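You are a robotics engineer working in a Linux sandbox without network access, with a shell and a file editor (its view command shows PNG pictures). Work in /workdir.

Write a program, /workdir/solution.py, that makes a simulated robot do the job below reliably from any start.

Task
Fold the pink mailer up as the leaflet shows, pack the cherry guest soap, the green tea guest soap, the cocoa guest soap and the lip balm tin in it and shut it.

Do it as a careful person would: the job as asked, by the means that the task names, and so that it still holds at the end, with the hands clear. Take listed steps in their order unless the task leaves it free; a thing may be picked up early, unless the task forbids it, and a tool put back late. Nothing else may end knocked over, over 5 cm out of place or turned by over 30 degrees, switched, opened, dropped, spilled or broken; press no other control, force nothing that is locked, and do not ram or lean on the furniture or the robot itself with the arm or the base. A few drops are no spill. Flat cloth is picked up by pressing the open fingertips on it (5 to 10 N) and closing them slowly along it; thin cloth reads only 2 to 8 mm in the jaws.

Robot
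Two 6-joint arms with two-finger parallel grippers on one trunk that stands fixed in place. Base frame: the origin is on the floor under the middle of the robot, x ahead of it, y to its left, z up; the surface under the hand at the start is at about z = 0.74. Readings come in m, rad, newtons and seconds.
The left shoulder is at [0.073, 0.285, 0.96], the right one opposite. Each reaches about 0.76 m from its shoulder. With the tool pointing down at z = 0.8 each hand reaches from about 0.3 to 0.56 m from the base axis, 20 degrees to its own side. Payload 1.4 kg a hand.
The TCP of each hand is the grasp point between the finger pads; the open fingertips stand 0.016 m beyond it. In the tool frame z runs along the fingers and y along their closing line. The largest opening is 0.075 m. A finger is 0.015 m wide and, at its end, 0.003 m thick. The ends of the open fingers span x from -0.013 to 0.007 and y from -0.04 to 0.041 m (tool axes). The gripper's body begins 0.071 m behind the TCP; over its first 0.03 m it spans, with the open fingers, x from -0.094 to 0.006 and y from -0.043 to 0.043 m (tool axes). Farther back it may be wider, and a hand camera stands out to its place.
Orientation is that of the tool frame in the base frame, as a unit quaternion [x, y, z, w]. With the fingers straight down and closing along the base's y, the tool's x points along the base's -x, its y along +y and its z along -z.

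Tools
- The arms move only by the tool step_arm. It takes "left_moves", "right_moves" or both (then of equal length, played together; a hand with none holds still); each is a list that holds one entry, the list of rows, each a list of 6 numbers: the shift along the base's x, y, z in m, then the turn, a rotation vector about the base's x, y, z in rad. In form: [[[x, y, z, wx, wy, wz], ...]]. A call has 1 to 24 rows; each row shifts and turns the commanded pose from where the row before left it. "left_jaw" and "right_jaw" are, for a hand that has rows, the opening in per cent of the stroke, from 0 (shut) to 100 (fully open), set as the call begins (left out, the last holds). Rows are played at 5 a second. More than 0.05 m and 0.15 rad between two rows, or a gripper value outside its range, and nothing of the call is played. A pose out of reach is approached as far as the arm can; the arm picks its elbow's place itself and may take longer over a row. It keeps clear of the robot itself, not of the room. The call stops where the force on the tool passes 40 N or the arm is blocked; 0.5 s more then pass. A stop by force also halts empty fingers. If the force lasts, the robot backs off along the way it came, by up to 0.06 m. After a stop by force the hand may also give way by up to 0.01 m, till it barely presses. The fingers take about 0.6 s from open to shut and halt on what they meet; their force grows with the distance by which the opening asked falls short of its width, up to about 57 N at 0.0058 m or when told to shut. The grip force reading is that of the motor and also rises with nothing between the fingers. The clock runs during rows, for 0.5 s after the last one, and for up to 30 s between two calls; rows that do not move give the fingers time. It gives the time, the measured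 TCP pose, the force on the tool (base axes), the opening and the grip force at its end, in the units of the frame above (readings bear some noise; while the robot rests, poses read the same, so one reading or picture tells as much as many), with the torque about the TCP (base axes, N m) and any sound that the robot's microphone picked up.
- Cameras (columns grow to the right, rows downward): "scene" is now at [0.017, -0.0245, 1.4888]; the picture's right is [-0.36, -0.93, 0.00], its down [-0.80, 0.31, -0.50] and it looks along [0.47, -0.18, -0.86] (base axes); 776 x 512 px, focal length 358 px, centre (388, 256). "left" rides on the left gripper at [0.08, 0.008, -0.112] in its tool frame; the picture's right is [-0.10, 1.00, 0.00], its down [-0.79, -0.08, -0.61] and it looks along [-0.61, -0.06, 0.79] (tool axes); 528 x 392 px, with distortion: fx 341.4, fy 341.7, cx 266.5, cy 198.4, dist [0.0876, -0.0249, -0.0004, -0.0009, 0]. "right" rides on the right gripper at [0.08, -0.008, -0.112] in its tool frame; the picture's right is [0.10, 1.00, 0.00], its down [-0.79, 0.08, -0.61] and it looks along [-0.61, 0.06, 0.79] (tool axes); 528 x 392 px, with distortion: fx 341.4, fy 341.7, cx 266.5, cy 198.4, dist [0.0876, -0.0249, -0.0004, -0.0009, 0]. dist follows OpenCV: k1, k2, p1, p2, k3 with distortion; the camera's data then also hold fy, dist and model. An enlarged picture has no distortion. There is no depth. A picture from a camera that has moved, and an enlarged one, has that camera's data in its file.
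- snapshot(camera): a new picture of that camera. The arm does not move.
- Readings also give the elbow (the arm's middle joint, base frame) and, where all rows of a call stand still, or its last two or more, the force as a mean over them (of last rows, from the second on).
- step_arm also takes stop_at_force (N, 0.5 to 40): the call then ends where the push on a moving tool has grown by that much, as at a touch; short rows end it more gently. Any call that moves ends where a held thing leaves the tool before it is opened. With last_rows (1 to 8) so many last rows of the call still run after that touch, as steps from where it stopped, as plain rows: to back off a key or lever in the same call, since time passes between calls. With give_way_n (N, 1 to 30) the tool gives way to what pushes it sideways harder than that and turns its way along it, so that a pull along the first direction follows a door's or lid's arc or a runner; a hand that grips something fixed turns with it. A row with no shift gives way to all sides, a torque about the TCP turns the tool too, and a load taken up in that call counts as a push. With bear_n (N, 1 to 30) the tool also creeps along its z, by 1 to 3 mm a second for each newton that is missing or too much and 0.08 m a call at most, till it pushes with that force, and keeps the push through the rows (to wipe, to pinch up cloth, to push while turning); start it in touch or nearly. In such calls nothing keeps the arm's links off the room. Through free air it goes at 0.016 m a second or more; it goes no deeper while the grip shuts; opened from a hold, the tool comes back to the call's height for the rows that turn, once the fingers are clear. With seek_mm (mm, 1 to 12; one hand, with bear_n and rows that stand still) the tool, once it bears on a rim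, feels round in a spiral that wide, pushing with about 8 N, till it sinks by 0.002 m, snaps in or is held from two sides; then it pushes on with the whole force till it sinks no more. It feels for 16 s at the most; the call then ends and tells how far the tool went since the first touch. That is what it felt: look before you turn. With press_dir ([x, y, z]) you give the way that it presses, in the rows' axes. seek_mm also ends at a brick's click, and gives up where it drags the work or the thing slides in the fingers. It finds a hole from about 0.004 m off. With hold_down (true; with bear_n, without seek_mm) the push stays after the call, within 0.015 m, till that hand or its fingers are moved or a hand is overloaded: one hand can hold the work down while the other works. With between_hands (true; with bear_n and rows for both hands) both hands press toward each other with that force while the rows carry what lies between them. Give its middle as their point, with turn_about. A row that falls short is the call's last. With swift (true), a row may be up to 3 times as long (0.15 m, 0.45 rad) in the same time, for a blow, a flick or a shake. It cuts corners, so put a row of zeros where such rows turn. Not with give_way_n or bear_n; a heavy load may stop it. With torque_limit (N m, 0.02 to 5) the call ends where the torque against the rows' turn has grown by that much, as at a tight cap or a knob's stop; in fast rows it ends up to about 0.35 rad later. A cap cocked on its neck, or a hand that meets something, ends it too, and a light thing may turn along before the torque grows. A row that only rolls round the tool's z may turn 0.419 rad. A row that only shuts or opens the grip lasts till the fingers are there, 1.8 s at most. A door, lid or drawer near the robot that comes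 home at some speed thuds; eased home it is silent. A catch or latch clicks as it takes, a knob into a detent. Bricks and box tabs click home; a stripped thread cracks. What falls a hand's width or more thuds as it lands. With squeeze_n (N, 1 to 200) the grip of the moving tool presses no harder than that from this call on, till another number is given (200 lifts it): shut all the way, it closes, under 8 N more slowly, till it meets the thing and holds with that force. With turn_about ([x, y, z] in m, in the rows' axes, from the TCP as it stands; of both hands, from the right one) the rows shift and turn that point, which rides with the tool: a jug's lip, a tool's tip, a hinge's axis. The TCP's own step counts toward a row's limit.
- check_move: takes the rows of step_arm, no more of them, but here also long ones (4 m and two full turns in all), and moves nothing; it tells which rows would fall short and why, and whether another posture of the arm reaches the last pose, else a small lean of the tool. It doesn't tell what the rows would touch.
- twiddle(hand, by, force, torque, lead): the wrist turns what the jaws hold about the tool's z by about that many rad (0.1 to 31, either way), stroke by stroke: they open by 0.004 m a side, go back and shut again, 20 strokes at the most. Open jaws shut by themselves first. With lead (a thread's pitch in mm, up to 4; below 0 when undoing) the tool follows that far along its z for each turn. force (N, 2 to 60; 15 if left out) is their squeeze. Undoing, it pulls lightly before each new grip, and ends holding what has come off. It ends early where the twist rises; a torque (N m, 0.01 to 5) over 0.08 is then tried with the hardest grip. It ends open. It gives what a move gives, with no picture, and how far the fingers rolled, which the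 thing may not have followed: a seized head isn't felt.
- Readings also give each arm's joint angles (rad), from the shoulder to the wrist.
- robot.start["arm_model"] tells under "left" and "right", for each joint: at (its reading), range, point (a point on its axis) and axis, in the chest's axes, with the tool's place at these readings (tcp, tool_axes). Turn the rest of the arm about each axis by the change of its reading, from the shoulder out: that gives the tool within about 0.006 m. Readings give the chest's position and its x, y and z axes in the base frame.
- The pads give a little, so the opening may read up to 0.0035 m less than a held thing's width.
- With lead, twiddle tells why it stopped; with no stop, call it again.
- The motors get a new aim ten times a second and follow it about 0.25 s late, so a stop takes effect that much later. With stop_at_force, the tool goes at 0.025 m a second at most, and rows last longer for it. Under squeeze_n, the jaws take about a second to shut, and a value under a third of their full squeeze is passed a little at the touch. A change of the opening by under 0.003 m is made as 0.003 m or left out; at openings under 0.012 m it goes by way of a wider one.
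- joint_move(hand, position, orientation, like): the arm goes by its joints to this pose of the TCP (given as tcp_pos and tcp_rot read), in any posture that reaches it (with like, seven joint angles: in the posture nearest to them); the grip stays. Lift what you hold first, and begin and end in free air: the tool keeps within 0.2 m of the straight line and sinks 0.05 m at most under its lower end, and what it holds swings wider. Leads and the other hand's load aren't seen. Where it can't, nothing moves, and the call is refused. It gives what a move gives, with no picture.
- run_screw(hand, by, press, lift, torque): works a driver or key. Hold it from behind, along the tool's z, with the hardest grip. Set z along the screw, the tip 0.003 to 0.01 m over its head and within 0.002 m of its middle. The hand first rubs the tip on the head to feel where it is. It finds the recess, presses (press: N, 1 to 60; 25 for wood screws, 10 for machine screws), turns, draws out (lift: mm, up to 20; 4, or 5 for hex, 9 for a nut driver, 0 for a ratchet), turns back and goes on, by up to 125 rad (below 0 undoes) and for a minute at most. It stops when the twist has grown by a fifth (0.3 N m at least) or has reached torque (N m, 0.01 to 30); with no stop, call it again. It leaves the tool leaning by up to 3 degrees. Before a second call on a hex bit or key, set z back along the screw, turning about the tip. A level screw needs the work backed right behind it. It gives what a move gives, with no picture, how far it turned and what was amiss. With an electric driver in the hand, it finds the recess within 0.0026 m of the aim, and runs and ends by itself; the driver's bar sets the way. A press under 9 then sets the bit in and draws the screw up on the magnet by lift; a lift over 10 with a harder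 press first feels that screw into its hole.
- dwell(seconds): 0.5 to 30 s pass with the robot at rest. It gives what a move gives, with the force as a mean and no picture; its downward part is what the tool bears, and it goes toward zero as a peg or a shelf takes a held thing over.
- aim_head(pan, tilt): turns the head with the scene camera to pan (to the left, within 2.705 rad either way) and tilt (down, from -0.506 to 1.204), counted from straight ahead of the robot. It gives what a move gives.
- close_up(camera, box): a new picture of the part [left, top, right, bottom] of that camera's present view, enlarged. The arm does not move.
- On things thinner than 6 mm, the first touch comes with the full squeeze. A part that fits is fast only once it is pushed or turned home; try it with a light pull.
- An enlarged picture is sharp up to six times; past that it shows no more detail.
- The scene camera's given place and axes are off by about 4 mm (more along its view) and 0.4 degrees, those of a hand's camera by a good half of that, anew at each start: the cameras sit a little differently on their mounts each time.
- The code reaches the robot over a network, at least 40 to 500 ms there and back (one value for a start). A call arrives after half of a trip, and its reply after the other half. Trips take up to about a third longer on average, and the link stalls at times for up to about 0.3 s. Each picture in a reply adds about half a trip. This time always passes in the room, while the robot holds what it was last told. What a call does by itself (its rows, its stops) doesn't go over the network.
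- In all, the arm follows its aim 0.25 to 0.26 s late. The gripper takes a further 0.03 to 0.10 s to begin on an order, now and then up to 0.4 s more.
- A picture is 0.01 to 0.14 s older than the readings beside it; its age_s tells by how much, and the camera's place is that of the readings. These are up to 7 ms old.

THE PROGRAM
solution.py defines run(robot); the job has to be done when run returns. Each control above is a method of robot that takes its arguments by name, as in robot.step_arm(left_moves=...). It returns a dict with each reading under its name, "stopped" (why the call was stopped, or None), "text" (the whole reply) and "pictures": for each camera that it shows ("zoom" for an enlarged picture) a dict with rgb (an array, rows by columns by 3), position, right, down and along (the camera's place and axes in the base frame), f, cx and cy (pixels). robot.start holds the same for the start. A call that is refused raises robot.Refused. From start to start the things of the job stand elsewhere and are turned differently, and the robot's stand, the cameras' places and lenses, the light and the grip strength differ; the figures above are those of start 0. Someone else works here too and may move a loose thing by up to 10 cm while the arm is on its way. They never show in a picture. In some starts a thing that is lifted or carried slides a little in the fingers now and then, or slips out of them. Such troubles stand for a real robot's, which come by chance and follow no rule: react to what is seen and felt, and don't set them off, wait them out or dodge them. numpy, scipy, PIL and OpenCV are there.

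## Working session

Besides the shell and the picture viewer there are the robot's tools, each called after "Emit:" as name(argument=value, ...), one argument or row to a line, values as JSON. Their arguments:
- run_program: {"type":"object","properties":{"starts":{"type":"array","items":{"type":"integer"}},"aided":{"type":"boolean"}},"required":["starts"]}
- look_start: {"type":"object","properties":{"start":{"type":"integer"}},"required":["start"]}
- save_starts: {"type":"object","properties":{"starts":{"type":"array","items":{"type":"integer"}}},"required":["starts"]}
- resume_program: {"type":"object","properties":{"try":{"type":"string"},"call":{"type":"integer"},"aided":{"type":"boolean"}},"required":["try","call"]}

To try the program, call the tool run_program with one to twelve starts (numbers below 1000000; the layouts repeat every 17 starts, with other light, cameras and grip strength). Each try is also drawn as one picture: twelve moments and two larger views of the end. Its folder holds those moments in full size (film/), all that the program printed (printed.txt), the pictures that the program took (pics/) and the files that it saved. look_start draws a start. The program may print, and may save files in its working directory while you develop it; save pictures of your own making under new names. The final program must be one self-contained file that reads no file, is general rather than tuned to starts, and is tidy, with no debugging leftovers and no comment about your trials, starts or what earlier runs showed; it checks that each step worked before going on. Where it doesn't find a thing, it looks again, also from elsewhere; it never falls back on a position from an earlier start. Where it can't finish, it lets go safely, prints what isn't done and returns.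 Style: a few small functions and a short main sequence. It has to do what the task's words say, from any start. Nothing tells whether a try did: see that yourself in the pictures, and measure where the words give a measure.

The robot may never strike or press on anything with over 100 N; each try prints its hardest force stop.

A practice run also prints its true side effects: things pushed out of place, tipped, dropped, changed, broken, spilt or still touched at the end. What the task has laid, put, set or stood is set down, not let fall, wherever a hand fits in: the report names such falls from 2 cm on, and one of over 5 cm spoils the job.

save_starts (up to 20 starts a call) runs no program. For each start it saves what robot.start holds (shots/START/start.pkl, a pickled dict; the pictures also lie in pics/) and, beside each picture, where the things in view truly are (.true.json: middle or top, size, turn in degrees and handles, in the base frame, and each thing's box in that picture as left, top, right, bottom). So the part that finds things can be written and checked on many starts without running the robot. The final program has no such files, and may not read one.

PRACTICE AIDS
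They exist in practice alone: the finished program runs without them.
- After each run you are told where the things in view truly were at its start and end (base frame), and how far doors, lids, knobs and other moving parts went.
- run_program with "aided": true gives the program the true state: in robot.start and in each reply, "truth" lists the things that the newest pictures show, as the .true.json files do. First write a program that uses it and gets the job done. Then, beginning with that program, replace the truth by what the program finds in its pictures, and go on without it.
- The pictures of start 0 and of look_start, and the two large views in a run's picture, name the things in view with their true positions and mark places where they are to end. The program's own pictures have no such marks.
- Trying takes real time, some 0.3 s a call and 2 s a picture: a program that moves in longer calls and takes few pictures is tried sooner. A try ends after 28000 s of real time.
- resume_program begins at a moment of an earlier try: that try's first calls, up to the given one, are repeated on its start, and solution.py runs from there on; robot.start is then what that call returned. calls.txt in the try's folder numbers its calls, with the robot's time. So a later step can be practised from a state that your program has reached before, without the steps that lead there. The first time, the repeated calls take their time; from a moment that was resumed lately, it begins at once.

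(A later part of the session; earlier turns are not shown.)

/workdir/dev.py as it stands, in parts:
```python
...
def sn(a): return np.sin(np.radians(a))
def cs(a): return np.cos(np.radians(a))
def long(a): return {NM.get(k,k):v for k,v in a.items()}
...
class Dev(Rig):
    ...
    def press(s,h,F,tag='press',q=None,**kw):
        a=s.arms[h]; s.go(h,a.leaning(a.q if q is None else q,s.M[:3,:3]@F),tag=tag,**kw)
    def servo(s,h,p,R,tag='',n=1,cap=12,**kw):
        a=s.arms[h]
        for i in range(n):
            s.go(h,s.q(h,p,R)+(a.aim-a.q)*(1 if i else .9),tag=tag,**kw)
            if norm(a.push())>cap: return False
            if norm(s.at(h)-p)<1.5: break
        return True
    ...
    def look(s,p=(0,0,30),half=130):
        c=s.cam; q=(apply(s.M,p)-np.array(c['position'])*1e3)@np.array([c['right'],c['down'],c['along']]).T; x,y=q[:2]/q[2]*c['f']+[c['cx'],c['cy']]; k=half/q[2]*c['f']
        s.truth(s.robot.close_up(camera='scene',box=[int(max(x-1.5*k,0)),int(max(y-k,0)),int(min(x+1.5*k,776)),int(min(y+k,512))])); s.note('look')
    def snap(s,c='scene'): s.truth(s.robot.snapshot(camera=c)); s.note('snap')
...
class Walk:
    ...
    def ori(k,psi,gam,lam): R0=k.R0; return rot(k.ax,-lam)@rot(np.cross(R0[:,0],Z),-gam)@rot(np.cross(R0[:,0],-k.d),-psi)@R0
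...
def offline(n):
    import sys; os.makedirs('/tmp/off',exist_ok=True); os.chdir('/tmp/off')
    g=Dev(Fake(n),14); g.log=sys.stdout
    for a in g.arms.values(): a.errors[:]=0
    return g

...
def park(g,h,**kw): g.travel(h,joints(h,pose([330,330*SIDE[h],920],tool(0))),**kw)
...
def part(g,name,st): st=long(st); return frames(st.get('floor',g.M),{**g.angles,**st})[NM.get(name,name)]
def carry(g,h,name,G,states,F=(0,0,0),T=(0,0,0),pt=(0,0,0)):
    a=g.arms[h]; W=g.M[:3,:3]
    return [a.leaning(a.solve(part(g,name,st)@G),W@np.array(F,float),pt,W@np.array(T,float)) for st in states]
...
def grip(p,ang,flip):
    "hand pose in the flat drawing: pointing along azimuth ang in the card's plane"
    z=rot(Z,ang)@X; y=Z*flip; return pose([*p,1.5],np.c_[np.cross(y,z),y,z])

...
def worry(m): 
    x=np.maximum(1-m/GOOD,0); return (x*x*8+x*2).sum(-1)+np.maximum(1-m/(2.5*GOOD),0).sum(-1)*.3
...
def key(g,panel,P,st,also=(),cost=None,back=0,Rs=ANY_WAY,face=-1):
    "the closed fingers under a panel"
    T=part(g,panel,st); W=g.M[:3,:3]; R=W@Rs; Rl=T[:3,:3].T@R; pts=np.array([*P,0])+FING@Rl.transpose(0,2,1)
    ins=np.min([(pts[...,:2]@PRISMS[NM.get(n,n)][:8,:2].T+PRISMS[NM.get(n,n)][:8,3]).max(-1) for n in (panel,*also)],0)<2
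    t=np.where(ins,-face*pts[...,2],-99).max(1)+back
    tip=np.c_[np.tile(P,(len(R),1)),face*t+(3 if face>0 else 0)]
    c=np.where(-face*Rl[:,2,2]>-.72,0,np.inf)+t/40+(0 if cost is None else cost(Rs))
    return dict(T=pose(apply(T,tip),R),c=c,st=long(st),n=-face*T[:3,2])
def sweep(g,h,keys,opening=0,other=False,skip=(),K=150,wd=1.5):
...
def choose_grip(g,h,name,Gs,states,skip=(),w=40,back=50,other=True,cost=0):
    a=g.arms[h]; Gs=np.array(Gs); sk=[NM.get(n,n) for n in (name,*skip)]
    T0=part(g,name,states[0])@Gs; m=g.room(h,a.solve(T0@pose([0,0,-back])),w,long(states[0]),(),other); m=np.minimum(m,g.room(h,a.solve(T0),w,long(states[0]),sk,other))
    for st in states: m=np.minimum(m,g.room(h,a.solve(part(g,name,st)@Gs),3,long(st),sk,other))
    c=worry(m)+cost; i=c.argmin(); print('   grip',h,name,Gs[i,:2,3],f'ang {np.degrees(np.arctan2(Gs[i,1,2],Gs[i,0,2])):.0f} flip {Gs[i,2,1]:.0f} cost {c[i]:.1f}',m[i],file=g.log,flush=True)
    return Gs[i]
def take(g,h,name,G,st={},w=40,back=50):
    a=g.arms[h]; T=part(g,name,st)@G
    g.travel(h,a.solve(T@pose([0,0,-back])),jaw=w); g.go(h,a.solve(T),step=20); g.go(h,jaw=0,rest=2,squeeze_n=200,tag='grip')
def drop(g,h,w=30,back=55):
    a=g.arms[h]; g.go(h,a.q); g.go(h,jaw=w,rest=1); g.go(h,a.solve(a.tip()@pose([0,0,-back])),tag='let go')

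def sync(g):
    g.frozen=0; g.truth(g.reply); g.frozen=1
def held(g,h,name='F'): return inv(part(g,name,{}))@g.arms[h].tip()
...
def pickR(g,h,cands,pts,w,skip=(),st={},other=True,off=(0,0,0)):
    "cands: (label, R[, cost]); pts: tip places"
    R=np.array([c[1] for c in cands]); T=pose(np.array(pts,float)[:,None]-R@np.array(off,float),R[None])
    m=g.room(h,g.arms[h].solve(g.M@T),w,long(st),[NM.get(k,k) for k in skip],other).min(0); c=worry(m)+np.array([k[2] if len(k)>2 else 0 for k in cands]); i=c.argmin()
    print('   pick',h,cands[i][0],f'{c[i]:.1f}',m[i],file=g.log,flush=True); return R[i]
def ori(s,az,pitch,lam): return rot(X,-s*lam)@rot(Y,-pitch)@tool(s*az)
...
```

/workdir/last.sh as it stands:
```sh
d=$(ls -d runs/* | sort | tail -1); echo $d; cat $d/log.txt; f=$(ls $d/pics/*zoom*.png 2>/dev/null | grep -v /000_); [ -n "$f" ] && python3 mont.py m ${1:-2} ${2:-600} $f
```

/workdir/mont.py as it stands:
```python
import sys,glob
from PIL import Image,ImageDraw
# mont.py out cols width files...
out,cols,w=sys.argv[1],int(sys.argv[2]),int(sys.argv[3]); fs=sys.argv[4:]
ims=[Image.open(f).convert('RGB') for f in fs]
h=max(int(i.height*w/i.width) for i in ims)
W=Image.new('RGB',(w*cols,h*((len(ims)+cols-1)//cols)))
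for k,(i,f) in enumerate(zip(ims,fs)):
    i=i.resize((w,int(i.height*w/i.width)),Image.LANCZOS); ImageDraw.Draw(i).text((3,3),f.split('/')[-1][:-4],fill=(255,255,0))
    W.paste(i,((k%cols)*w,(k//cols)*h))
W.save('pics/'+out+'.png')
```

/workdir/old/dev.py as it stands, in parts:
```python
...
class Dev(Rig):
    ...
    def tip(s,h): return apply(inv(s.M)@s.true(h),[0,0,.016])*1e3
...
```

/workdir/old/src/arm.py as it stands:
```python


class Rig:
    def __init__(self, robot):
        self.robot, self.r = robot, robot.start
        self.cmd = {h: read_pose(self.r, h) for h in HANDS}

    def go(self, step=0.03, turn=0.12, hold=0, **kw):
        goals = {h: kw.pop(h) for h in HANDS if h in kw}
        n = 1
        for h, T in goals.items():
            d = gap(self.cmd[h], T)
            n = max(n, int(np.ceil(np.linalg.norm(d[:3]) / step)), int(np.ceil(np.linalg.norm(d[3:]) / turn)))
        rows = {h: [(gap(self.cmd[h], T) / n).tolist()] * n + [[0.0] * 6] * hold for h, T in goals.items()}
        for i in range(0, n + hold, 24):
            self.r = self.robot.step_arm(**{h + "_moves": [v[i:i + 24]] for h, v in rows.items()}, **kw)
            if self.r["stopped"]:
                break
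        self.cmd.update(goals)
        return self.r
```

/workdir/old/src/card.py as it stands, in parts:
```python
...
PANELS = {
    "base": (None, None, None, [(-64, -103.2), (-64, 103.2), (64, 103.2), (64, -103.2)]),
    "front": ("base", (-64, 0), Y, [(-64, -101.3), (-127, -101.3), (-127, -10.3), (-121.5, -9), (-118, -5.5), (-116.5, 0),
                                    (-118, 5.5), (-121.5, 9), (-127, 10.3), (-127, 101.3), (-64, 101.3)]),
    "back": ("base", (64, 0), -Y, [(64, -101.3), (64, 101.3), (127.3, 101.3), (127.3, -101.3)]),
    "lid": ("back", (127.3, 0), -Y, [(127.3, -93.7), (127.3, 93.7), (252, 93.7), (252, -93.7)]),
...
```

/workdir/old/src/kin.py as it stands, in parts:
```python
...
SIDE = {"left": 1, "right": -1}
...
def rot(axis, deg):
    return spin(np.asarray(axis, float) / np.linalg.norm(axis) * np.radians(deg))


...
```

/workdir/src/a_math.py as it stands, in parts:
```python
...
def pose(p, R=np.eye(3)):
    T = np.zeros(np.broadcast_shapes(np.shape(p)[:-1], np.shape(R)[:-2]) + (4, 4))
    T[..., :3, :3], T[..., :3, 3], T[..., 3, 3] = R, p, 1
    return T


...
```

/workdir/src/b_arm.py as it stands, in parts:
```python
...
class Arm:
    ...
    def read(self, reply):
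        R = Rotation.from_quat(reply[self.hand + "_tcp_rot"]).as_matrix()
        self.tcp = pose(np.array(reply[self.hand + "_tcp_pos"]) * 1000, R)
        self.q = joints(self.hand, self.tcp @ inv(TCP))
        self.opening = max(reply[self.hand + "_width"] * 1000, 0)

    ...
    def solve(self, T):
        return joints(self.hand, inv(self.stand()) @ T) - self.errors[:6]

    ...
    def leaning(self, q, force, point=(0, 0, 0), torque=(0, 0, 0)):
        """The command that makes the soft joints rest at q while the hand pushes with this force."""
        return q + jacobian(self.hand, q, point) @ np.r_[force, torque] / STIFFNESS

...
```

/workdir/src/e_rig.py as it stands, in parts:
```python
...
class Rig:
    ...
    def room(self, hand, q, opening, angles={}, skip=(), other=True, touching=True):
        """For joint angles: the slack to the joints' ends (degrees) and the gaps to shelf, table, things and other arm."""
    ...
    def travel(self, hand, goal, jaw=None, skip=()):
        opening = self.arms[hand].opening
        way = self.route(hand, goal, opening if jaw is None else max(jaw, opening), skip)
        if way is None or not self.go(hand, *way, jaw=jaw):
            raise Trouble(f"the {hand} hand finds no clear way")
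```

Emit:
resume_program(
  try="runs/106_start14",
  call=235,
  aided=true,
)

```text
start 14: the program crashed; ended at 474 s after 47 calls; force stops 0; side effects: mailer front is still touched; picture: runs/107_start14/film.png
truly, at the start (base frame, m): pink mailer middle [0.412, -0.109, 0.741], turned -109.0 degrees; cherry guest soap middle [0.509, 0.232, 0.757], turned 64.0 degrees; pink mailer inside top [0.416, -0.11, 0.743], turned -109.0 degrees; green tea guest soap middle [0.419, 0.276, 0.757], turned 64.0 degrees; cocoa guest soap middle [0.371, -0.4, 0.757], turned -90.0 degrees; lip balm tin middle [0.471, -0.4, 0.757], turned -90.0 degrees; pink mailer right outer wall middle [0.367, -0.236, 0.741], turned to 0.0 degrees (shut 90.0, open 0.0); pink mailer right wall top middle [0.356, -0.269, 0.741], turned to 0.0 degrees (shut 90.0, open 0.0); pink mailer right inner wall middle [0.344, -0.302, 0.741], turned to 0.0 degrees (shut 90.0, open 0.0); pink mailer right back ear middle [0.458, -0.261, 0.741], turned to 0.0 degrees (shut 90.0, open 0.0); pink mailer right front ear middle [0.28, -0.199, 0.741], turned to -0.0 degrees (shut 90.0, open 0.0); sample board middle [0.421, -0.4, 0.744], turned -90.0 degrees; pink mailer back wall middle [0.502, -0.14, 0.741], turned to -0.0 degrees (shut 90.0, open 0.0); pink mailer front wall middle [0.322, -0.077, 0.741], turned to 0.0 degrees (shut 90.0, open 0.0); pink mailer right lid wing middle [0.554, -0.281, 0.741], turned to 0.0 degrees (shut 90.0, open 0.0); pink mailer left front ear middle [0.365, 0.044, 0.741], turned to -0.0 degrees (shut 90.0, open 0.0)
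truly, at the end (base frame, m): pink mailer middle [0.415, -0.094, 0.742], turned -108.0 degrees; green tea guest soap middle [0.443, -0.047, 0.752], turned 72.0 degrees; lip balm tin middle [0.39, -0.079, 0.761], turned -94.0 degrees; pink mailer front wall middle [0.354, -0.074, 0.773], turned to 89.1 degrees (shut 90.0, open 0.0); pink mailer left front ear middle [0.412, 0.013, 0.772], turned to 89.6 degrees (shut 90.0, open 0.0); pink mailer left wall top middle [0.446, 0.002, 0.804], turned to 91.1 degrees (shut 90.0, open 0.0); pink mailer left inner wall middle [0.445, -0.002, 0.773], turned to 88.2 degrees (shut 90.0, open 0.0); pink mailer left outer wall middle [0.447, 0.005, 0.773], turned to 89.6 degrees (shut 90.0, open 0.0); pink mailer right lid wing middle [0.442, -0.224, 0.868], turned to 1.3 degrees (shut 90.0, open 0.0); pink mailer left back ear middle [0.48, -0.009, 0.772], turned to 89.6 degrees (shut 90.0, open 0.0); pink mailer tuck flap middle [0.479, -0.114, 0.957], turned to 0.0 degrees (shut 90.0, open 0.0); pink mailer back wall middle [0.477, -0.114, 0.773], turned to 89.3 degrees (shut 90.0, open 0.0); pink mailer lid middle [0.478, -0.114, 0.867], turned to -0.2 degrees (shut 90.0, open 0.0); pink mailer right inner wall middle [0.386, -0.185, 0.774], turned to 92.0 degrees (shut 90.0, open 0.0); pink mailer right wall top middle [0.384, -0.189, 0.805], turned to 87.3 degrees (shut 90.0, open 0.0); pink mailer right outer wall middle [0.383, -0.192, 0.773], turned to 89.6 degrees (shut 90.0, open 0.0)
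truly, parts that move: pink mailer right outer wall turns from 90 (shut) to 0 (open) degrees: 0 at the start, 0 to 90.3 on the way, 89.6 at the end; pink mailer right wall top turns from 90 (shut) to 0 (open) degrees: 0 at the start, 0 to 98.1 on the way, 87.3 at the end; pink mailer right inner wall turns from 90 (shut) to 0 (open) degrees: 0 at the start, 0 to 109.6 on the way, 92 at the end; pink mailer right back ear turns from 90 (shut) to 0 (open) degrees: 0 at the start, 0 to 89.9 on the way, 89.6 at the end; pink mailer right front ear turns from 90 (shut) to 0 (open) degrees: -0 at the start, -0 to 89.9 on the way, 89.6 at the end; pink mailer back wall turns from 90 (shut) to 0 (open) degrees: -0 at the start, -0 to 89.3 on the way, 89.3 at the end; pink mailer front wall turns from 90 (shut) to 0 (open) degrees: 0 at the start, 0 to 89.1 on the way, 89.1 at the end; pink mailer right lid wing turns from 90 (shut) to 0 (open) degrees: 0 at the start, 0 to 1.3 on the way, 1.3 at the end
Traceback (most recent call last):
  File "solution.py", line 14, in run
    take(g,o,'T',G,w=30,back=45)
    ~~~~^^^^^^^^^^^^^^^^^^^^^^^^
  File "<string>", line 315, in take
  File "/workdir/src/e_rig.py", line 112, in travel
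    if way is None or not self.go(hand, *way, jaw=jaw):
                          ~~~~~~~^^^^^^^^^^^^^^^^^^^^^
  File "/workdir/src/e_rig.py", line 73, in go
    return self.play({hand: path or [self.arms[hand].aim]}, **options)
           ~~~~~~~~~^^^^^^^^^^^^^^^^^^^^^^^^^^^^^^^^^^^^^^^^^^^^^^^^^^
  File "<string>", line 52, in play
Exception: reach
```

```bash
cd /workdir; sh last.sh | cut -c1-170 | grep -v '^2[0-9][0-9]  [lr]\[.*w[0-9./]* *$'
```

```text
runs/107_start14
   pack cherry 0.8 pitch 40 [ 53.8 108.7  34.1  17.7 133.7]
236  l[-13.1 339.   70.4] P[ 3.4 -0.2 -4.5] w69.4/0  M([0.419, -0.091, 0.741], -108.0, 0)
238 grip l[-11.2 336.5  18.1] P[ 1.6  0.1 -2.3] w41.4/11 
245 out l[16.6 -0.5 85.9] P[-1.8  0.7  3.1] w49.3/0 
   pack green 8.4 pitch 35 [ 36.3 106.6  36.1   1.5 182.1]
248 grip l[-107.9  347.3   16.4] P[-0.8  0.1  1.8] w41.3/16 
252  l[18.5 53.6 12. ] P[ 1.4 -0.1 -3.2] w41.3/16  M([0.419, -0.09, 0.741], -109.0, 0)
253  l[19.6 53.5 13. ] P[ 1.2 -0.1 -3.2] w49.2/0  M([0.42, -0.086, 0.741], -109.0, 0)
254 out l[17.1 53.8 87.7] P[-1.5  0.3  2.8] w49.2/0 
   pack cocoa 9.0 pitch 35 [ 30.1  44.1  36.1   1.2 350.1]
258 grip r[  50.9 -308.6   17.1] P[ 1.3  0.5 -2.1] w41.5/16 
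261  r[ 22.2 -53.3  24.9] P[ 1.1  0.5 -2.3] w41.5/17  M([0.419, -0.086, 0.741], -109.0, 0)
262  r[ 21.1 -51.7  13.2] P[ 1.2  0.2 -3.7] w41.5/16  M([0.417, -0.089, 0.741], -108.0, 0)
263  r[ 21.7 -50.   13.5] P[ 0.9 -0.1 -3.3] w49.3/0  M([0.416, -0.092, 0.741], -108.0, 0)
264 out r[ 16.7 -53.8  90.3] P[-1.  -0.6  3.7] w49.5/0  M([0.414, -0.093, 0.741], -108.0, 0)
   pack tin 0.3 pitch 10 [ 33.1 108.7  41.9  12.6 304.9]
268 grip r[ 146.7 -276.5   19.1] P[ 0.1  0.2 -1.3] w36.4/10 
275 out r[-37.2  -1.7  92.1] P[ 0.5 -0.3  2.3] w45.3/0 
277 look  
   grip left F [-105.   30.] ang -40 flip 1 cost 0.0 [ 48.7 150.7  67.1  28.9  99. ]
280 grip l[-63.7  30.2  46.5] P[ 0.4 -0.8 -1.6] w2.4/59  M([0.415, -0.094, 0.741], -108.0, 0)
281 press l[-65.1  31.1  44.6] P[-0.1  0.2 -8.9] w2.4/59  M([0.415, -0.094, 0.742], -108.0, 0)
   grip right T [286. -70.] ang 90 flip 1 cost 61.0 [-21.1  66.3  67.9   3.3 114.3]
282  r[  81.  -110.1  231.8] P[0. 0. 0.] w30.3/0  [right hand out of reach, approached as far as the arm can: row 19 (row 19: joint 5 at its end (1 is at the shoulder); s
```

```bash
cd /workdir
cat >> dev.py <<'E'
def wing(g,o):
    h=OTHER[o]; s=SIDE[o]; arm=g.arms[o]
    G=choose_grip(g,h,'F',[grip((-105,-s*v),s*a,f) for v in (30,45) for a in (-20,-10,0,10,20,30,40) for f in (1,-1)],[{}],other=False,cost=0)
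    take(g,h,'F',G); G=held(g,h); g.go(h,*carry(g,h,'F',G,[{}],F=[0,0,-10]),tag='press'); n=o+' wing'
    ks=[key(g,n,(127.3+d,s*(91.4+r)),{n:e},back=bk) for e,d,r,bk in ((0,62,44,10),(0,62,44,0),(35,62,44,0),(70,62,44,0),(105,62,42,0),(138,62,40,0))]
    qs,c=sweep(g,o,ks,other=True)
    g.travel(o,arm.solve(arm.tip(qs[0])@pose([0,0,-35])),jaw=0); g.go(o,qs[0])
    g.go(o,*[arm.leaning(q,k['n']*2) for q,k in zip(qs[2:],ks[2:])],step=20,tag='wing'); g.look((0,0,130),200)
    g.go(o,*qs[-2:2:-1],arm.solve(arm.tip(qs[3])@pose([0,0,-45])),tag='off'); drop(g,h); g.snap(); sync(g)
E
cat > solution.py <<'E'
exec(open('/workdir/dev.py').read())
def run(robot):
    g=Dev(robot,14,('107_start14',277)); sync(g); o='left'; arm=g.arms[o]
    sts=[{'T':t,'LID':l} for t,l in ((20,0),(50,0),(80,-3),(105,-8),(125,-14))]
    G=choose_grip(g,o,'T',[grip((251+d,v),a,f) for d in (30,) for v in (25,) for a in range(140,221,10) for f in (1,-1)],sts,w=40,back=40,skip=('LID',))
    T=part(g,'T',sts[0])@G
    g.travel(o,arm.solve(pose(45*Z)@T@pose([0,0,0])),jaw=45); g.go(o,arm.solve(T),step=20); g.go(o,jaw=0,rest=4,squeeze_n=200,tag='grip')
    for st in sts[1:]: g.go(o,*carry(g,o,'T',G,[st]),tag='tuck')
    g.look((0,0,130),200)
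    g.go(o,*carry(g,o,'T',G,[{'T':100,'LID':-3},{'T':65,'LID':0}]),tag='back'); drop(g,o,30,45); g.snap(); sync(g)
    wing(g,'right'); park(g,'right'); wing(g,'left'); park(g,'right'); g.look((0,0,130),200)
E
```

```text
(no output)
```

Emit:
resume_program(
  try="runs/107_start14",
  call=277,
  aided=true,
)

```text
start 14: the program crashed; ended at 474 s after 7 calls; force stops 0; side effects: mailer flap is still touched; picture: runs/108_start14/film.png
truly, at the start (base frame, m): pink mailer middle [0.412, -0.109, 0.741], turned -109.0 degrees; cherry guest soap middle [0.509, 0.232, 0.757], turned 64.0 degrees; pink mailer inside top [0.416, -0.11, 0.743], turned -109.0 degrees; green tea guest soap middle [0.419, 0.276, 0.757], turned 64.0 degrees; cocoa guest soap middle [0.371, -0.4, 0.757], turned -90.0 degrees; lip balm tin middle [0.471, -0.4, 0.757], turned -90.0 degrees; pink mailer right outer wall middle [0.367, -0.236, 0.741], turned to 0.0 degrees (shut 90.0, open 0.0); pink mailer right wall top middle [0.356, -0.269, 0.741], turned to 0.0 degrees (shut 90.0, open 0.0); pink mailer right inner wall middle [0.344, -0.302, 0.741], turned to 0.0 degrees (shut 90.0, open 0.0); pink mailer right back ear middle [0.458, -0.261, 0.741], turned to 0.0 degrees (shut 90.0, open 0.0); pink mailer right front ear middle [0.28, -0.199, 0.741], turned to -0.0 degrees (shut 90.0, open 0.0); sample board middle [0.421, -0.4, 0.744], turned -90.0 degrees; pink mailer back wall middle [0.502, -0.14, 0.741], turned to -0.0 degrees (shut 90.0, open 0.0); pink mailer front wall middle [0.322, -0.077, 0.741], turned to 0.0 degrees (shut 90.0, open 0.0); pink mailer right lid wing middle [0.554, -0.281, 0.741], turned to 0.0 degrees (shut 90.0, open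 0.0); pink mailer left front ear middle [0.365, 0.044, 0.741], turned to -0.0 degrees (shut 90.0, open 0.0)
truly, at the end (base frame, m): pink mailer middle [0.45, -0.108, 0.741], turned -109.0 degrees; cherry guest soap middle [0.459, -0.108, 0.752], turned 71.0 degrees; pink mailer inside top [0.453, -0.109, 0.743], turned -109.0 degrees; green tea guest soap middle [0.472, -0.06, 0.752], turned 71.0 degrees; cocoa guest soap middle [0.451, -0.162, 0.752], turned -109.0 degrees; lip balm tin middle [0.412, -0.089, 0.752], turned -91.0 degrees; pink mailer tuck flap middle [0.471, -0.115, 0.924], turned to 92.8 degrees (shut 90.0, open 0.0); pink mailer lid middle [0.504, -0.127, 0.867], turned to 5.6 degrees (shut 90.0, open 0.0); pink mailer left lid wing middle [0.542, -0.018, 0.868], turned to 0.2 degrees (shut 90.0, open 0.0); pink mailer left wall top middle [0.483, -0.013, 0.804], turned to 91.1 degrees (shut 90.0, open 0.0); pink mailer left inner wall middle [0.482, -0.017, 0.773], turned to 88.2 degrees (shut 90.0, open 0.0); pink mailer back wall middle [0.51, -0.129, 0.773], turned to 90.3 degrees (shut 90.0, open 0.0); pink mailer left outer wall middle [0.484, -0.01, 0.773], turned to 89.6 degrees (shut 90.0, open 0.0); pink mailer left back ear middle [0.516, -0.025, 0.772], turned to 89.6 degrees (shut 90.0, open 0.0); pink mailer right lid wing middle [0.465, -0.236, 0.868], turned to 1.3 degrees (shut 90.0, open 0.0); pink mailer front wall middle [0.389, -0.087, 0.773], turned to 89.2 degrees (shut 90.0, open 0.0)
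truly, parts that move: pink mailer right outer wall turns from 90 (shut) to 0 (open) degrees: 0 at the start, 0 to 89.6 on the way, 89.6 at the end; pink mailer right wall top turns from 90 (shut) to 0 (open) degrees: 0 at the start, 0 to 87.4 on the way, 87.4 at the end; pink mailer right inner wall turns from 90 (shut) to 0 (open) degrees: 0 at the start, 0 to 92 on the way, 92 at the end; pink mailer right back ear turns from 90 (shut) to 0 (open) degrees: 0 at the start, 0 to 0 on the way, 0 at the end; pink mailer right front ear turns from 90 (shut) to 0 (open) degrees: -0 at the start, -0 to -0 on the way, -0 at the end; pink mailer back wall turns from 90 (shut) to 0 (open) degrees: -0 at the start, -0 to 90.4 on the way, 90.3 at the end; pink mailer front wall turns from 90 (shut) to 0 (open) degrees: 0 at the start, 0 to 89.2 on the way, 89.2 at the end; pink mailer right lid wing turns from 90 (shut) to 0 (open) degrees: 0 at the start, 0 to 1.3 on the way, 1.3 at the end
Traceback (most recent call last):
  File "solution.py", line 8, in run
    for st in sts[1:]: g.go(o,*carry(g,o,'T',G,[st]),tag='tuck')
                       ~~~~^^^^^^^^^^^^^^^^^^^^^^^^^^^^^^^^^^^^^
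  File "/workdir/src/e_rig.py", line 73, in go
    return self.play({hand: path or [self.arms[hand].aim]}, **options)
           ~~~~~~~~~^^^^^^^^^^^^^^^^^^^^^^^^^^^^^^^^^^^^^^^^^^^^^^^^^^
  File "<string>", line 52, in play
Exception: reach
```

```bash
cd /workdir; sh last.sh 2 500 | cut -c1-170 | grep -v '^[23][0-9][0-9]  [lr]\[.*w[0-9./]* *$'
```

```text
runs/108_start14
   grip left T [281.  25.] ang -140 flip 1 cost 27.5 [ -9.4 146.8  70.2   7.1 199. ]
278  l[ 58.3  24.9 264.1] P[-1.8  1.3  1.3] w46.2/0  M([0.414, -0.093, 0.741], -108.0, 0)
280 grip l[ 55.5  24.7 218.3] P[-0.2  0.3  0.4] w2.1/59 T=10.2 LID=7.7 B=90.4 M([0.433, -0.098, 0.741], -108.0, 0)
281 tuck l[ 42.2  25.  209.4] P[ 0.2 -0.3 -0.2] w2.1/60 T=41.7 B=89.9 M([0.433, -0.098, 0.742], -108.0, 0)
282 tuck l[ 41.8  24.9 196.2] P[ 0.5 -0.2  0.8] w2.1/59 T=65.5 LID=8.5 F=89.2 M([0.442, -0.102, 0.742], -109.0, 0)
283 tuck l[ 49.3  24.2 184.4] P[ 0.4 -0.2  0.3] w2.1/60 T=88.1 LID=6.6 M([0.445, -0.104, 0.742], -109.0, 0)
284 tuck l[ 57.5  22.5 182.4] P[0. 0. 0.] w2.1/59 T=92.8 LID=5.6 M([0.45, -0.108, 0.741], -109.0, 0) [left hand out of reach, approached as far as the arm can: row 2 (row
```

```bash
cd /workdir; cat > /tmp/t1.py <<'E'
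exec(open('/workdir/dev.py').read())
g=offline(14); g.clutter={}
g.angles={n:90. for n in PANELS if n not in ('base','lid','tuck','left wing','right wing')}
o='right'; s=-1; a=g.arms[o]
A=[(v,an,f) for v in (40,66) for an in range(70,181,10) for f in (1,-1)]
Gs=np.array([grip((286,s*v),-s*an,f) for v,an,f in A])
for x,y in ((330,0),(380,0),(430,0),(330,-100),(380,-100),(430,-100)):
  out=''
  for yaw in (-165,-150,-135,-120,-105,-90,-75,-60):
    g.M=pose([x,y,740],rot(Z,yaw+90)); m=np.full((len(Gs),5),999.)
    for t,l in ((5,0),(35,0),(70,0),(105,-4),(137,-10)):
        st={'T':t,'LID':l}; m=np.minimum(m,g.room(o,a.solve(part(g,'T',st)@Gs),3,long(st),['tuck','lid','right wing'],False))
    c=worry(m); i=c.argmin(); out+=f' {yaw}:{A[i][1]}/{m[i,0]:.0f}/{c[i]:.0f}'
  print(x,y,out)
E
python3 /tmp/t1.py
```

```text
330 0  -165:80/-31/104 -150:80/-39/142 -135:80/-37/129 -120:80/-26/76 -105:80/-25/68 -90:90/-14/37 -75:100/-32/95 -60:120/-50/194
380 0  -165:80/-21/64 -150:80/-26/82 -135:80/-22/63 -120:80/-17/43 -105:90/-16/41 -90:90/-9/25 -75:100/-29/82 -60:120/-43/155
430 0  -165:80/-14/44 -150:80/-15/42 -135:80/-12/32 -120:90/-16/41 -105:90/-9/25 -90:100/-9/24 -75:110/-23/61 -60:160/-175/1751
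330 -100  -165:130/-44/244 -150:100/-88/514 -135:90/-57/242 -120:100/-44/148 -105:90/-31/93 -90:90/-38/117 -75:90/-51/180 -60:100/-48/166
380 -100  -165:80/-55/259 -150:80/-50/221 -135:80/-34/116 -120:80/-33/98 -105:90/-18/47 -90:110/-48/165 -75:100/-58/222 -60:130/-66/308
430 -100  -165:80/-33/107 -150:80/-28/82 -135:80/-20/54 -120:90/-20/52 -105:90/-9/25 -90:110/-36/112 -75:120/-48/183 -60:180/-51/356
```

```bash
cd /workdir
cat >> dev.py <<'E'
def hold_front(g,h,goal=None,N=10):
    s=SIDE[h]
    G=choose_grip(g,h,'F',[grip((-105,s*v),-s*a,f) for v in (35,50) for a in (20,30,40) for f in (1,-1)],[{}]+([{'floor':goal}] if goal is not None else []),other=False,cost=0)
    take(g,h,'F',G); sync(g); G=held(g,h)
    if goal is not None: g.go(h,*carry(g,h,'F',G,[{'floor':goal}],F=[0,0,-2]),tag='shift',step=15); g.snap(); sync(g); G=held(g,h)
    g.go(h,*carry(g,h,'F',G,[{}],F=[0,0,-N]),tag='press')
def wing(g,o):
    s=SIDE[o]; arm=g.arms[o]; n=o+' wing'
    ks=[key(g,n,(127.3+d,s*(91.4+r)),{n:e},back=bk) for e,d,r,bk in ((0,62,44,10),(0,62,44,0),(35,62,44,0),(70,62,44,0),(105,62,42,0),(138,62,40,0))]
    qs,c=sweep(g,o,ks,other=True)
    g.travel(o,arm.solve(arm.tip(qs[0])@pose([0,0,-35])),jaw=0); g.go(o,qs[0])
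    for q,k in zip(qs[2:],ks[2:]): g.go(o,arm.leaning(q,k['n']*2.5),step=20,tag='wing')
    g.go(o,*qs[-2:2:-1],arm.solve(arm.tip(qs[3])@pose([0,0,-45])),tag='off'); g.snap(); sync(g)
E
cat > solution.py <<'E'
exec(open('/workdir/dev.py').read())
def run(robot):
    g=Dev(robot,14,('107_start14',277)); sync(g)
    hold_front(g,'left',pose([390,-40,740])); wing(g,'right'); drop(g,'left'); park(g,'left'); sync(g)
    hold_front(g,'right'); wing(g,'left'); g.look((0,0,130),200)
    o='left'; arm=g.arms[o]
    sts=[{'T':t,'LID':l} for t,l in ((20,0),(50,0),(80,-6),(110,-16),(132,-27))]
    G=choose_grip(g,o,'T',[grip((251+d,v),a,f) for d in (35,) for v in (25,50) for a in range(140,241,10) for f in (1,-1)],sts,w=40,back=40,skip=('LID',))
    T=part(g,'T',sts[0])@G
    g.travel(o,arm.solve(pose(45*Z)@T@pose([0,0,0])),jaw=45); g.go(o,arm.solve(T),step=20); g.go(o,jaw=0,rest=4,squeeze_n=200,tag='grip')
    for st in sts[1:]: g.go(o,*carry(g,o,'T',G,[st]),tag='tuck')
    g.look((0,0,130),200)
    g.go(o,*carry(g,o,'T',G,[{'T':100,'LID':-5},{'T':70,'LID':5}]),tag='back'); drop(g,o,30,45); g.snap(); sync(g)
    drop(g,'right'); g.look((0,0,130),200)
E
```

```text
(no output)
```

Emit:
resume_program(
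  try="runs/107_start14",
  call=277,
  aided=true,
)

```text
start 14: the program crashed; ended at 524 s after 38 calls; force stops 0; side effects: mailer flap is still touched; mailer front is still touched; picture: runs/109_start14/film.png
truly, at the start (base frame, m): pink mailer middle [0.412, -0.109, 0.741], turned -109.0 degrees; cherry guest soap middle [0.509, 0.232, 0.757], turned 64.0 degrees; pink mailer inside top [0.416, -0.11, 0.743], turned -109.0 degrees; green tea guest soap middle [0.419, 0.276, 0.757], turned 64.0 degrees; cocoa guest soap middle [0.371, -0.4, 0.757], turned -90.0 degrees; lip balm tin middle [0.471, -0.4, 0.757], turned -90.0 degrees; pink mailer right outer wall middle [0.367, -0.236, 0.741], turned to 0.0 degrees (shut 90.0, open 0.0); pink mailer right wall top middle [0.356, -0.269, 0.741], turned to 0.0 degrees (shut 90.0, open 0.0); pink mailer right inner wall middle [0.344, -0.302, 0.741], turned to 0.0 degrees (shut 90.0, open 0.0); pink mailer right back ear middle [0.458, -0.261, 0.741], turned to 0.0 degrees (shut 90.0, open 0.0); pink mailer right front ear middle [0.28, -0.199, 0.741], turned to -0.0 degrees (shut 90.0, open 0.0); sample board middle [0.421, -0.4, 0.744], turned -90.0 degrees; pink mailer back wall middle [0.502, -0.14, 0.741], turned to -0.0 degrees (shut 90.0, open 0.0); pink mailer front wall middle [0.322, -0.077, 0.741], turned to 0.0 degrees (shut 90.0, open 0.0); pink mailer right lid wing middle [0.554, -0.281, 0.741], turned to 0.0 degrees (shut 90.0, open 0.0); pink mailer left front ear middle [0.365, 0.044, 0.741], turned to -0.0 degrees (shut 90.0, open 0.0)
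truly, at the end (base frame, m): pink mailer middle [0.359, -0.052, 0.742], turned -92.0 degrees; cherry guest soap middle [0.379, -0.049, 0.752], turned 91.0 degrees; pink mailer inside top [0.363, -0.052, 0.743], turned -92.0 degrees; green tea guest soap middle [0.369, 0.002, 0.752], turned 87.0 degrees; cocoa guest soap middle [0.376, -0.105, 0.752], turned -93.0 degrees; lip balm tin middle [0.327, -0.046, 0.752], turned -78.0 degrees; pink mailer front wall middle [0.294, -0.05, 0.773], turned to 88.0 degrees (shut 90.0, open 0.0); pink mailer right front ear middle [0.32, -0.151, 0.773], turned to 89.5 degrees (shut 90.0, open 0.0); pink mailer tuck flap middle [0.42, -0.054, 0.929], turned to 95.2 degrees (shut 90.0, open 0.0); pink mailer right inner wall middle [0.356, -0.149, 0.774], turned to 92.0 degrees (shut 90.0, open 0.0); pink mailer right outer wall middle [0.356, -0.156, 0.773], turned to 89.5 degrees (shut 90.0, open 0.0); pink mailer right wall top middle [0.356, -0.152, 0.805], turned to 87.3 degrees (shut 90.0, open 0.0); pink mailer left lid wing middle [0.441, 0.061, 0.867], turned to 1.3 degrees (shut 90.0, open 0.0); pink mailer lid middle [0.437, -0.055, 0.866], turned to -6.0 degrees (shut 90.0, open 0.0); pink mailer back wall middle [0.425, -0.054, 0.773], turned to 86.4 degrees (shut 90.0, open 0.0); pink mailer left wall top middle [0.362, 0.048, 0.804], turned to 91.1 degrees (shut 90.0, open 0.0)
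truly, parts that move: pink mailer right outer wall turns from 90 (shut) to 0 (open) degrees: 0 at the start, 0 to 89.6 on the way, 89.5 at the end; pink mailer right wall top turns from 90 (shut) to 0 (open) degrees: 0 at the start, 0 to 87.4 on the way, 87.3 at the end; pink mailer right inner wall turns from 90 (shut) to 0 (open) degrees: 0 at the start, 0 to 92 on the way, 92 at the end; pink mailer right back ear turns from 90 (shut) to 0 (open) degrees: 0 at the start, 0 to 0 on the way, 0 at the end; pink mailer right front ear turns from 90 (shut) to 0 (open) degrees: -0 at the start, -0 to 89.5 on the way, 89.5 at the end; pink mailer back wall turns from 90 (shut) to 0 (open) degrees: -0 at the start, -0 to 91.2 on the way, 86.4 at the end; pink mailer front wall turns from 90 (shut) to 0 (open) degrees: 0 at the start, 0 to 91.1 on the way, 88 at the end; pink mailer right lid wing turns from 90 (shut) to 0 (open) degrees: 0 at the start, 0 to 22 on the way, 7.8 at the end
Traceback (most recent call last):
  File "solution.py", line 11, in run
    for st in sts[1:]: g.go(o,*carry(g,o,'T',G,[st]),tag='tuck')
                       ~~~~^^^^^^^^^^^^^^^^^^^^^^^^^^^^^^^^^^^^^
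  File "/workdir/src/e_rig.py", line 73, in go
    return self.play({hand: path or [self.arms[hand].aim]}, **options)
           ~~~~~~~~~^^^^^^^^^^^^^^^^^^^^^^^^^^^^^^^^^^^^^^^^^^^^^^^^^^
  File "<string>", line 52, in play
Exception: reach
```

```bash
cd /workdir; sh last.sh 3 500 | cut -c1-170 | grep -v '^[23][0-9][0-9]  [lr]\[.*w[0-9./]* *$'
```

```text
runs/109_start14
   grip left F [-105.   35.] ang -20 flip 1 cost 0.0 [ 41.3 116.8  73.5  43.3  99. ]
278  l[-65.5  53.   91.1] P[ 0.4 -0.8 -1.8] w40.2/0  M([0.414, -0.093, 0.741], -108.0, 0)
280 grip l[-62.2  35.4  47.3] P[ 0.6 -0.7 -2.9] w2.4/60 F=89.3 M([0.417, -0.094, 0.741], -108.0, 0)
281 shift l[-108.4   56.4   47.2] P[-0.4 -0.4 -2.8] w2.4/59 F=88.6 M([0.398, -0.044, 0.742], -91.0, 0)
282 snap  
283 press l[-67.6  37.5  45.5] P[-0.2  0.1 -9.2] w2.4/59 
   sweep right cost 1.8 0.4s 
       lean 50 to 80 x95 [ 33.6 239.5  98.3  15.  167.2] 
       lean 50 to 80 x95 [ 33.8 235.6  98.6  12.9 163.2] 
       lean 50 to 80 x95 [ 33.6 223.1  99.3  18.  145.9] 
       lean 50 to 80 x116 [ 34.7 217.4 102.7  26.  119.4] 
       lean 50 to 80 x133 [ 35.6 217.9 109.9  27.1  98.5] 
       lean 50 to 80 x133 [ 36.5 221.6 109.5  16.3  79.5]
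284  r[  77.2 -159.6  150.1] P[ 0.1 -1.   0.9] 
285  r[  88.9 -138.5  129.9] P[ 0.7  1.5 -0.3] 
286 wing r[  46.2 -131.2  122.3] P[-1.6  1.4  0.3] rw=13.1 F=90.4 B=91.1 LID=4.9 M([0.397, -0.044, 0.744], -91.0, 3)
287 wing r[  38.2 -115.8  127.6] P[-3.7  2.7 -0.5] rw=16.8 F=91.1 LID=10.9 M([0.397, -0.043, 0.746], -91.0, 4)
288 wing r[ 44.2 -95.  130.8] P[-3.7  5.2 -2.4] rw=20.3 LID=11.9 T=-1.9 M([0.397, -0.043, 0.745], -91.0, 3)
289 wing r[ 51.1 -69.8 135.9] P[-0.3  3.9 -1.6] rw=22 T=-1.4 M([0.397, -0.042, 0.745], -91.0, 3)
290 off r[  24.  -145.1  149.6] P[-3.6 -3.2  2. ] rw=16.3 LID=8.2 M([0.394, -0.045, 0.745], -92.0, 3)
291 snap  
292  l[-69.6  37.4  46.5] P[ 0.1 -0.1 -0.8] w2.4/59  M([0.393, -0.045, 0.745], -92.0, 3)
293  l[-69.6  37.3  46.7] P[ 0.1 -0.1 -0.7] w30.4/0 rw=10.1 LID=2.7 M([0.383, -0.042, 0.741], -98.0, 0)
294 let go l[-73.2  57.5  89.6] P[-0.5  0.5  3.3] w30.4/0 
   grip right F [-105.  -35.] ang 20 flip -1 cost 0.0 [ 52.5 113.9  73.5  31.6  99. ]
297  r[-55.9 -51.8  96.5] P[-0.6  1.1 -3.4] w40.0/0 rw=7.8 LID=1.2 M([0.37, -0.032, 0.741], -106.0, 0)
298  r[-58.3 -34.5  49.1] P[-0.5  0.5 -2.1] w40.0/0 F=90.1
299 grip r[-60.1 -36.5  45. ] P[-0.4  0.3 -0.6] 
300 press r[-47.5 -70.2  27.5] P[-0.1 -0.6 -0.1] 
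   sweep left cost 1.8 0.4s 
       lean 50 to -80 x-95 [ 37.  257.9  99.6  15.2 153.8] 
       lean 50 to -80 x-95 [ 37.3 254.4  99.2  12.9 151.2] 
       lean 50 to -80 x-95 [ 37.4 243.   98.   18.  138.5] 
       lean 50 to -80 x-116 [ 38.5 235.2 100.   26.1 115.7] 
       lean 50 to -80 x-133 [ 39.  222.8 107.   26.7  89.5] 
       lean 50 to -80 x-133 [ 39.6 227.9 107.5  15.5  73.9]
301  l[ 73.  163.  151.1] P[ 0.7 -0.5  0.1] 
302  l[ 83.9 138.1 133.6] P[ 1.2 -1.3 -0.4] 
303 wing l[ 35.1 128.  118.1] P[-2.   0.   0.9] lw=4.7 M([0.357, -0.035, 0.741], -100.0, 0)
304 wing l[ 19.6 107.6 121.9] P[-0.9 -0.3  0.3]  M([0.345, -0.041, 0.741], -94.0, 0)
305 wing l[ 20.4  81.7 125. ] P[-0.7 -0.3 -0.2] lw=3.9 LID=0.3 M([0.34, -0.046, 0.741], -90.0, 0)
306 wing l[ 34.1  61.6 133.1] P[ 0.7 -0.7 -0.7] lw=1.4
307 off l[ 11.4 142.9 145.7] P[-1.   2.4  1.7] 
308 snap  
309 look  
   grip left T [286.  50.] ang -130 flip 1 cost 77.6 [-26.2  56.9  84.9   3.5  28.3]
312 grip l[ 56.6  50.7 229.2] P[-1.1 -1.  -1.7] w2.1/59 F=89.2 T=20.7 B=89.8 M([0.353, -0.046, 0.742], -88.0, 1)
313 tuck l[ 56.9  53.9 225.7] P[-1.3 -2.6 -2.1] w2.2/59 F=87 T=57.7 LID=-8.8 B=85.9 M([0.356, -0.046, 0.748], -86.0, 5)
314 tuck l[ 59.1  51.2 201.9] P[ 0.3 -1.   0. ] w2.1/59 F=87.7 T=77.2 LID=-5.4 M([0.353, -0.046, 0.742], -89.0, 0)
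315 tuck l[ 66.2  45.5 188.4] P[0. 0. 0.] w2.1/59 T=95.2 LID=-6 B=86.4 M([0.359, -0.052, 0.742], -92.0, 0) [left hand out of reach, approached as far as the arm can: row 
```

```bash
cd /workdir
cat >> dev.py <<'E'
def hold_tuck(g,h,sts=({'T':8},),N=9):
    s=SIDE[h]; a=g.arms[h]
    G=choose_grip(g,h,'T',[grip((283,s*v),180+s*an,f) for v in (0,25) for an in range(-10,51,10) for f in (1,-1)],sts,w=40,back=45,skip=('LID',),other=False)
    take(g,h,'T',G,sts[0],w=45,back=45); g.go(h,*carry(g,h,'T',G,sts[:1],F=[0,0,-N]),tag='strut'); return G
def hold_strip(g,h,N=13):
    s=SIDE[h]
    R=pickR(g,h,[((az,p,l),ori(s,az,p,l),abs(l-28)/20) for az in (0,180) for p in (0,15,30) for l in (25,35)],[(-25,s*100.5,68)],0,other=False)
    g.travel(h,g.q(h,(-25,s*103,95),R),jaw=0); g.servo(h,(-25,s*100.5,73),R,n=3)
    g.go(h,g.arms[h].leaning(g.q(h,(-25,s*100.5,65),R),[0,0,-4]),step=4,turn=.02); g.press(h,[0,0,-N],step=8,turn=.06)
def vq(g,o,L,t,p,az,a=32,v=0,w=None,F=0):
    s=SIDE[o]; d=lambda f:np.array([-sn(f),0,cs(f)]); C=np.array([64,v,64.8])+123.7*d(L); P1=C-a*d(L)-1.5*d(L+90); c=d(90+p)
    b,w_=np.linalg.solve(np.c_[-d(L+t),c][::2],(C-1.5*d(L+t+90)-P1)[::2]); w=w or w_
    R=ori(s,az,p,0); q=g.q(o,P1+c*w/2,R); print('    V',L,t,f'b={b:.0f} w={w:.0f}',g.room(o,q,w,long({'LID':L,'T':t}),['lid','tuck']),file=g.log)
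    return g.arms[o].leaning(q,g.M[:3,:3]@d(L+90)*F,R.T@(-c*w/2)),w
E
cat > solution.py <<'E'
exec(open('/workdir/dev.py').read())
def run(robot):
    g=Dev(robot,14,('109_start14',282)); sync(g)
    drop(g,'left'); g.snap(); sync(g)
    hold_tuck(g,'left'); sync(g); wing(g,'right'); drop(g,'left',45,50); park(g,'left'); g.snap(); sync(g)
    sts=[{'T':t,'LID':l} for t,l in ((8,0),(40,0),(65,0),(88,0))]
    G=hold_tuck(g,'right',sts); sync(g); wing(g,'left'); g.look((0,0,130),200)
    hold_strip(g,'left'); o='right'; arm=g.arms[o]
    for st in sts[1:]: g.go(o,*carry(g,o,'T',G,[st]),tag='tuck')
    g.look((0,0,130),200)
    T=part(g,'T',sts[-1])@G; W=g.M[:3,:3]
    g.go(o,arm.solve(pose(W@[-5,0,-16])@T),jaw=35)
    for d in ((0,0,-30),(12,0,-42),(24,0,-48)): g.go(o,arm.leaning(arm.solve(pose(W@d)@T),W@[2,0,-2]),tag='over',step=12)
    g.look((0,0,130),200)
    g.go(o,arm.solve(pose(W@[0,0,-10])@T),arm.solve(pose(W@[0,0,5])@T@pose([0,0,-55])),tag='off'); g.look((0,0,130),200)
E
```

```text
(no output)
```

Emit:
resume_program(
  try="runs/109_start14",
  call=282,
  aided=true,
)

```text
start 14: the program ran to its end; ended at 546 s after 52 calls; force stops 0; side effects: mailer left roll is still touched; picture: runs/110_start14/film.png
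truly, at the start (base frame, m): pink mailer middle [0.412, -0.109, 0.741], turned -109.0 degrees; cherry guest soap middle [0.509, 0.232, 0.757], turned 64.0 degrees; pink mailer inside top [0.416, -0.11, 0.743], turned -109.0 degrees; green tea guest soap middle [0.419, 0.276, 0.757], turned 64.0 degrees; cocoa guest soap middle [0.371, -0.4, 0.757], turned -90.0 degrees; lip balm tin middle [0.471, -0.4, 0.757], turned -90.0 degrees; pink mailer right outer wall middle [0.367, -0.236, 0.741], turned to 0.0 degrees (shut 90.0, open 0.0); pink mailer right wall top middle [0.356, -0.269, 0.741], turned to 0.0 degrees (shut 90.0, open 0.0); pink mailer right inner wall middle [0.344, -0.302, 0.741], turned to 0.0 degrees (shut 90.0, open 0.0); pink mailer right back ear middle [0.458, -0.261, 0.741], turned to 0.0 degrees (shut 90.0, open 0.0); pink mailer right front ear middle [0.28, -0.199, 0.741], turned to -0.0 degrees (shut 90.0, open 0.0); sample board middle [0.421, -0.4, 0.744], turned -90.0 degrees; pink mailer back wall middle [0.502, -0.14, 0.741], turned to -0.0 degrees (shut 90.0, open 0.0); pink mailer front wall middle [0.322, -0.077, 0.741], turned to 0.0 degrees (shut 90.0, open 0.0); pink mailer right lid wing middle [0.554, -0.281, 0.741], turned to 0.0 degrees (shut 90.0, open 0.0); pink mailer left front ear middle [0.365, 0.044, 0.741], turned to -0.0 degrees (shut 90.0, open 0.0)
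truly, at the end (base frame, m): pink mailer middle [0.404, -0.043, 0.741], turned -92.0 degrees; cherry guest soap middle [0.42, -0.039, 0.752], turned 88.0 degrees; green tea guest soap middle [0.417, 0.01, 0.752], turned 89.0 degrees; lip balm tin middle [0.372, -0.036, 0.76], turned -76.0 degrees; pink mailer left wall top middle [0.407, 0.057, 0.804], turned to 91.1 degrees (shut 90.0, open 0.0); pink mailer left front ear middle [0.371, 0.058, 0.772], turned to 89.6 degrees (shut 90.0, open 0.0); pink mailer left outer wall middle [0.407, 0.061, 0.773], turned to 89.6 degrees (shut 90.0, open 0.0); pink mailer left inner wall middle [0.407, 0.053, 0.773], turned to 88.3 degrees (shut 90.0, open 0.0); pink mailer tuck flap middle [0.442, -0.044, 0.944], turned to 55.9 degrees (shut 90.0, open 0.0); pink mailer left back ear middle [0.442, 0.056, 0.772], turned to 89.6 degrees (shut 90.0, open 0.0); pink mailer left lid wing middle [0.448, 0.057, 0.868], turned to 67.4 degrees (shut 90.0, open 0.0); pink mailer lid middle [0.467, -0.045, 0.867], turned to 1.3 degrees (shut 90.0, open 0.0); pink mailer front wall middle [0.34, -0.041, 0.773], turned to 89.4 degrees (shut 90.0, open 0.0); pink mailer right lid wing middle [0.442, -0.145, 0.868], turned to 67.3 degrees (shut 90.0, open 0.0); pink mailer back wall middle [0.468, -0.045, 0.773], turned to 89.7 degrees (shut 90.0, open 0.0); pink mailer right wall top middle [0.401, -0.143, 0.805], turned to 87.3 degrees (shut 90.0, open 0.0)
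truly, parts that move: pink mailer right outer wall turns from 90 (shut) to 0 (open) degrees: 0 at the start, 0 to 89.6 on the way, 89.6 at the end; pink mailer right wall top turns from 90 (shut) to 0 (open) degrees: 0 at the start, 0 to 87.4 on the way, 87.3 at the end; pink mailer right inner wall turns from 90 (shut) to 0 (open) degrees: 0 at the start, 0 to 92 on the way, 92 at the end; pink mailer right back ear turns from 90 (shut) to 0 (open) degrees: 0 at the start, 0 to 0 on the way, 0 at the end; pink mailer right front ear turns from 90 (shut) to 0 (open) degrees: -0 at the start, -0 to -0 on the way, -0 at the end; pink mailer back wall turns from 90 (shut) to 0 (open) degrees: -0 at the start, -0 to 90.1 on the way, 89.7 at the end; pink mailer front wall turns from 90 (shut) to 0 (open) degrees: 0 at the start, 0 to 89.4 on the way, 89.4 at the end; pink mailer right lid wing turns from 90 (shut) to 0 (open) degrees: 0 at the start, 0 to 134.7 on the way, 67.3 at the end
```

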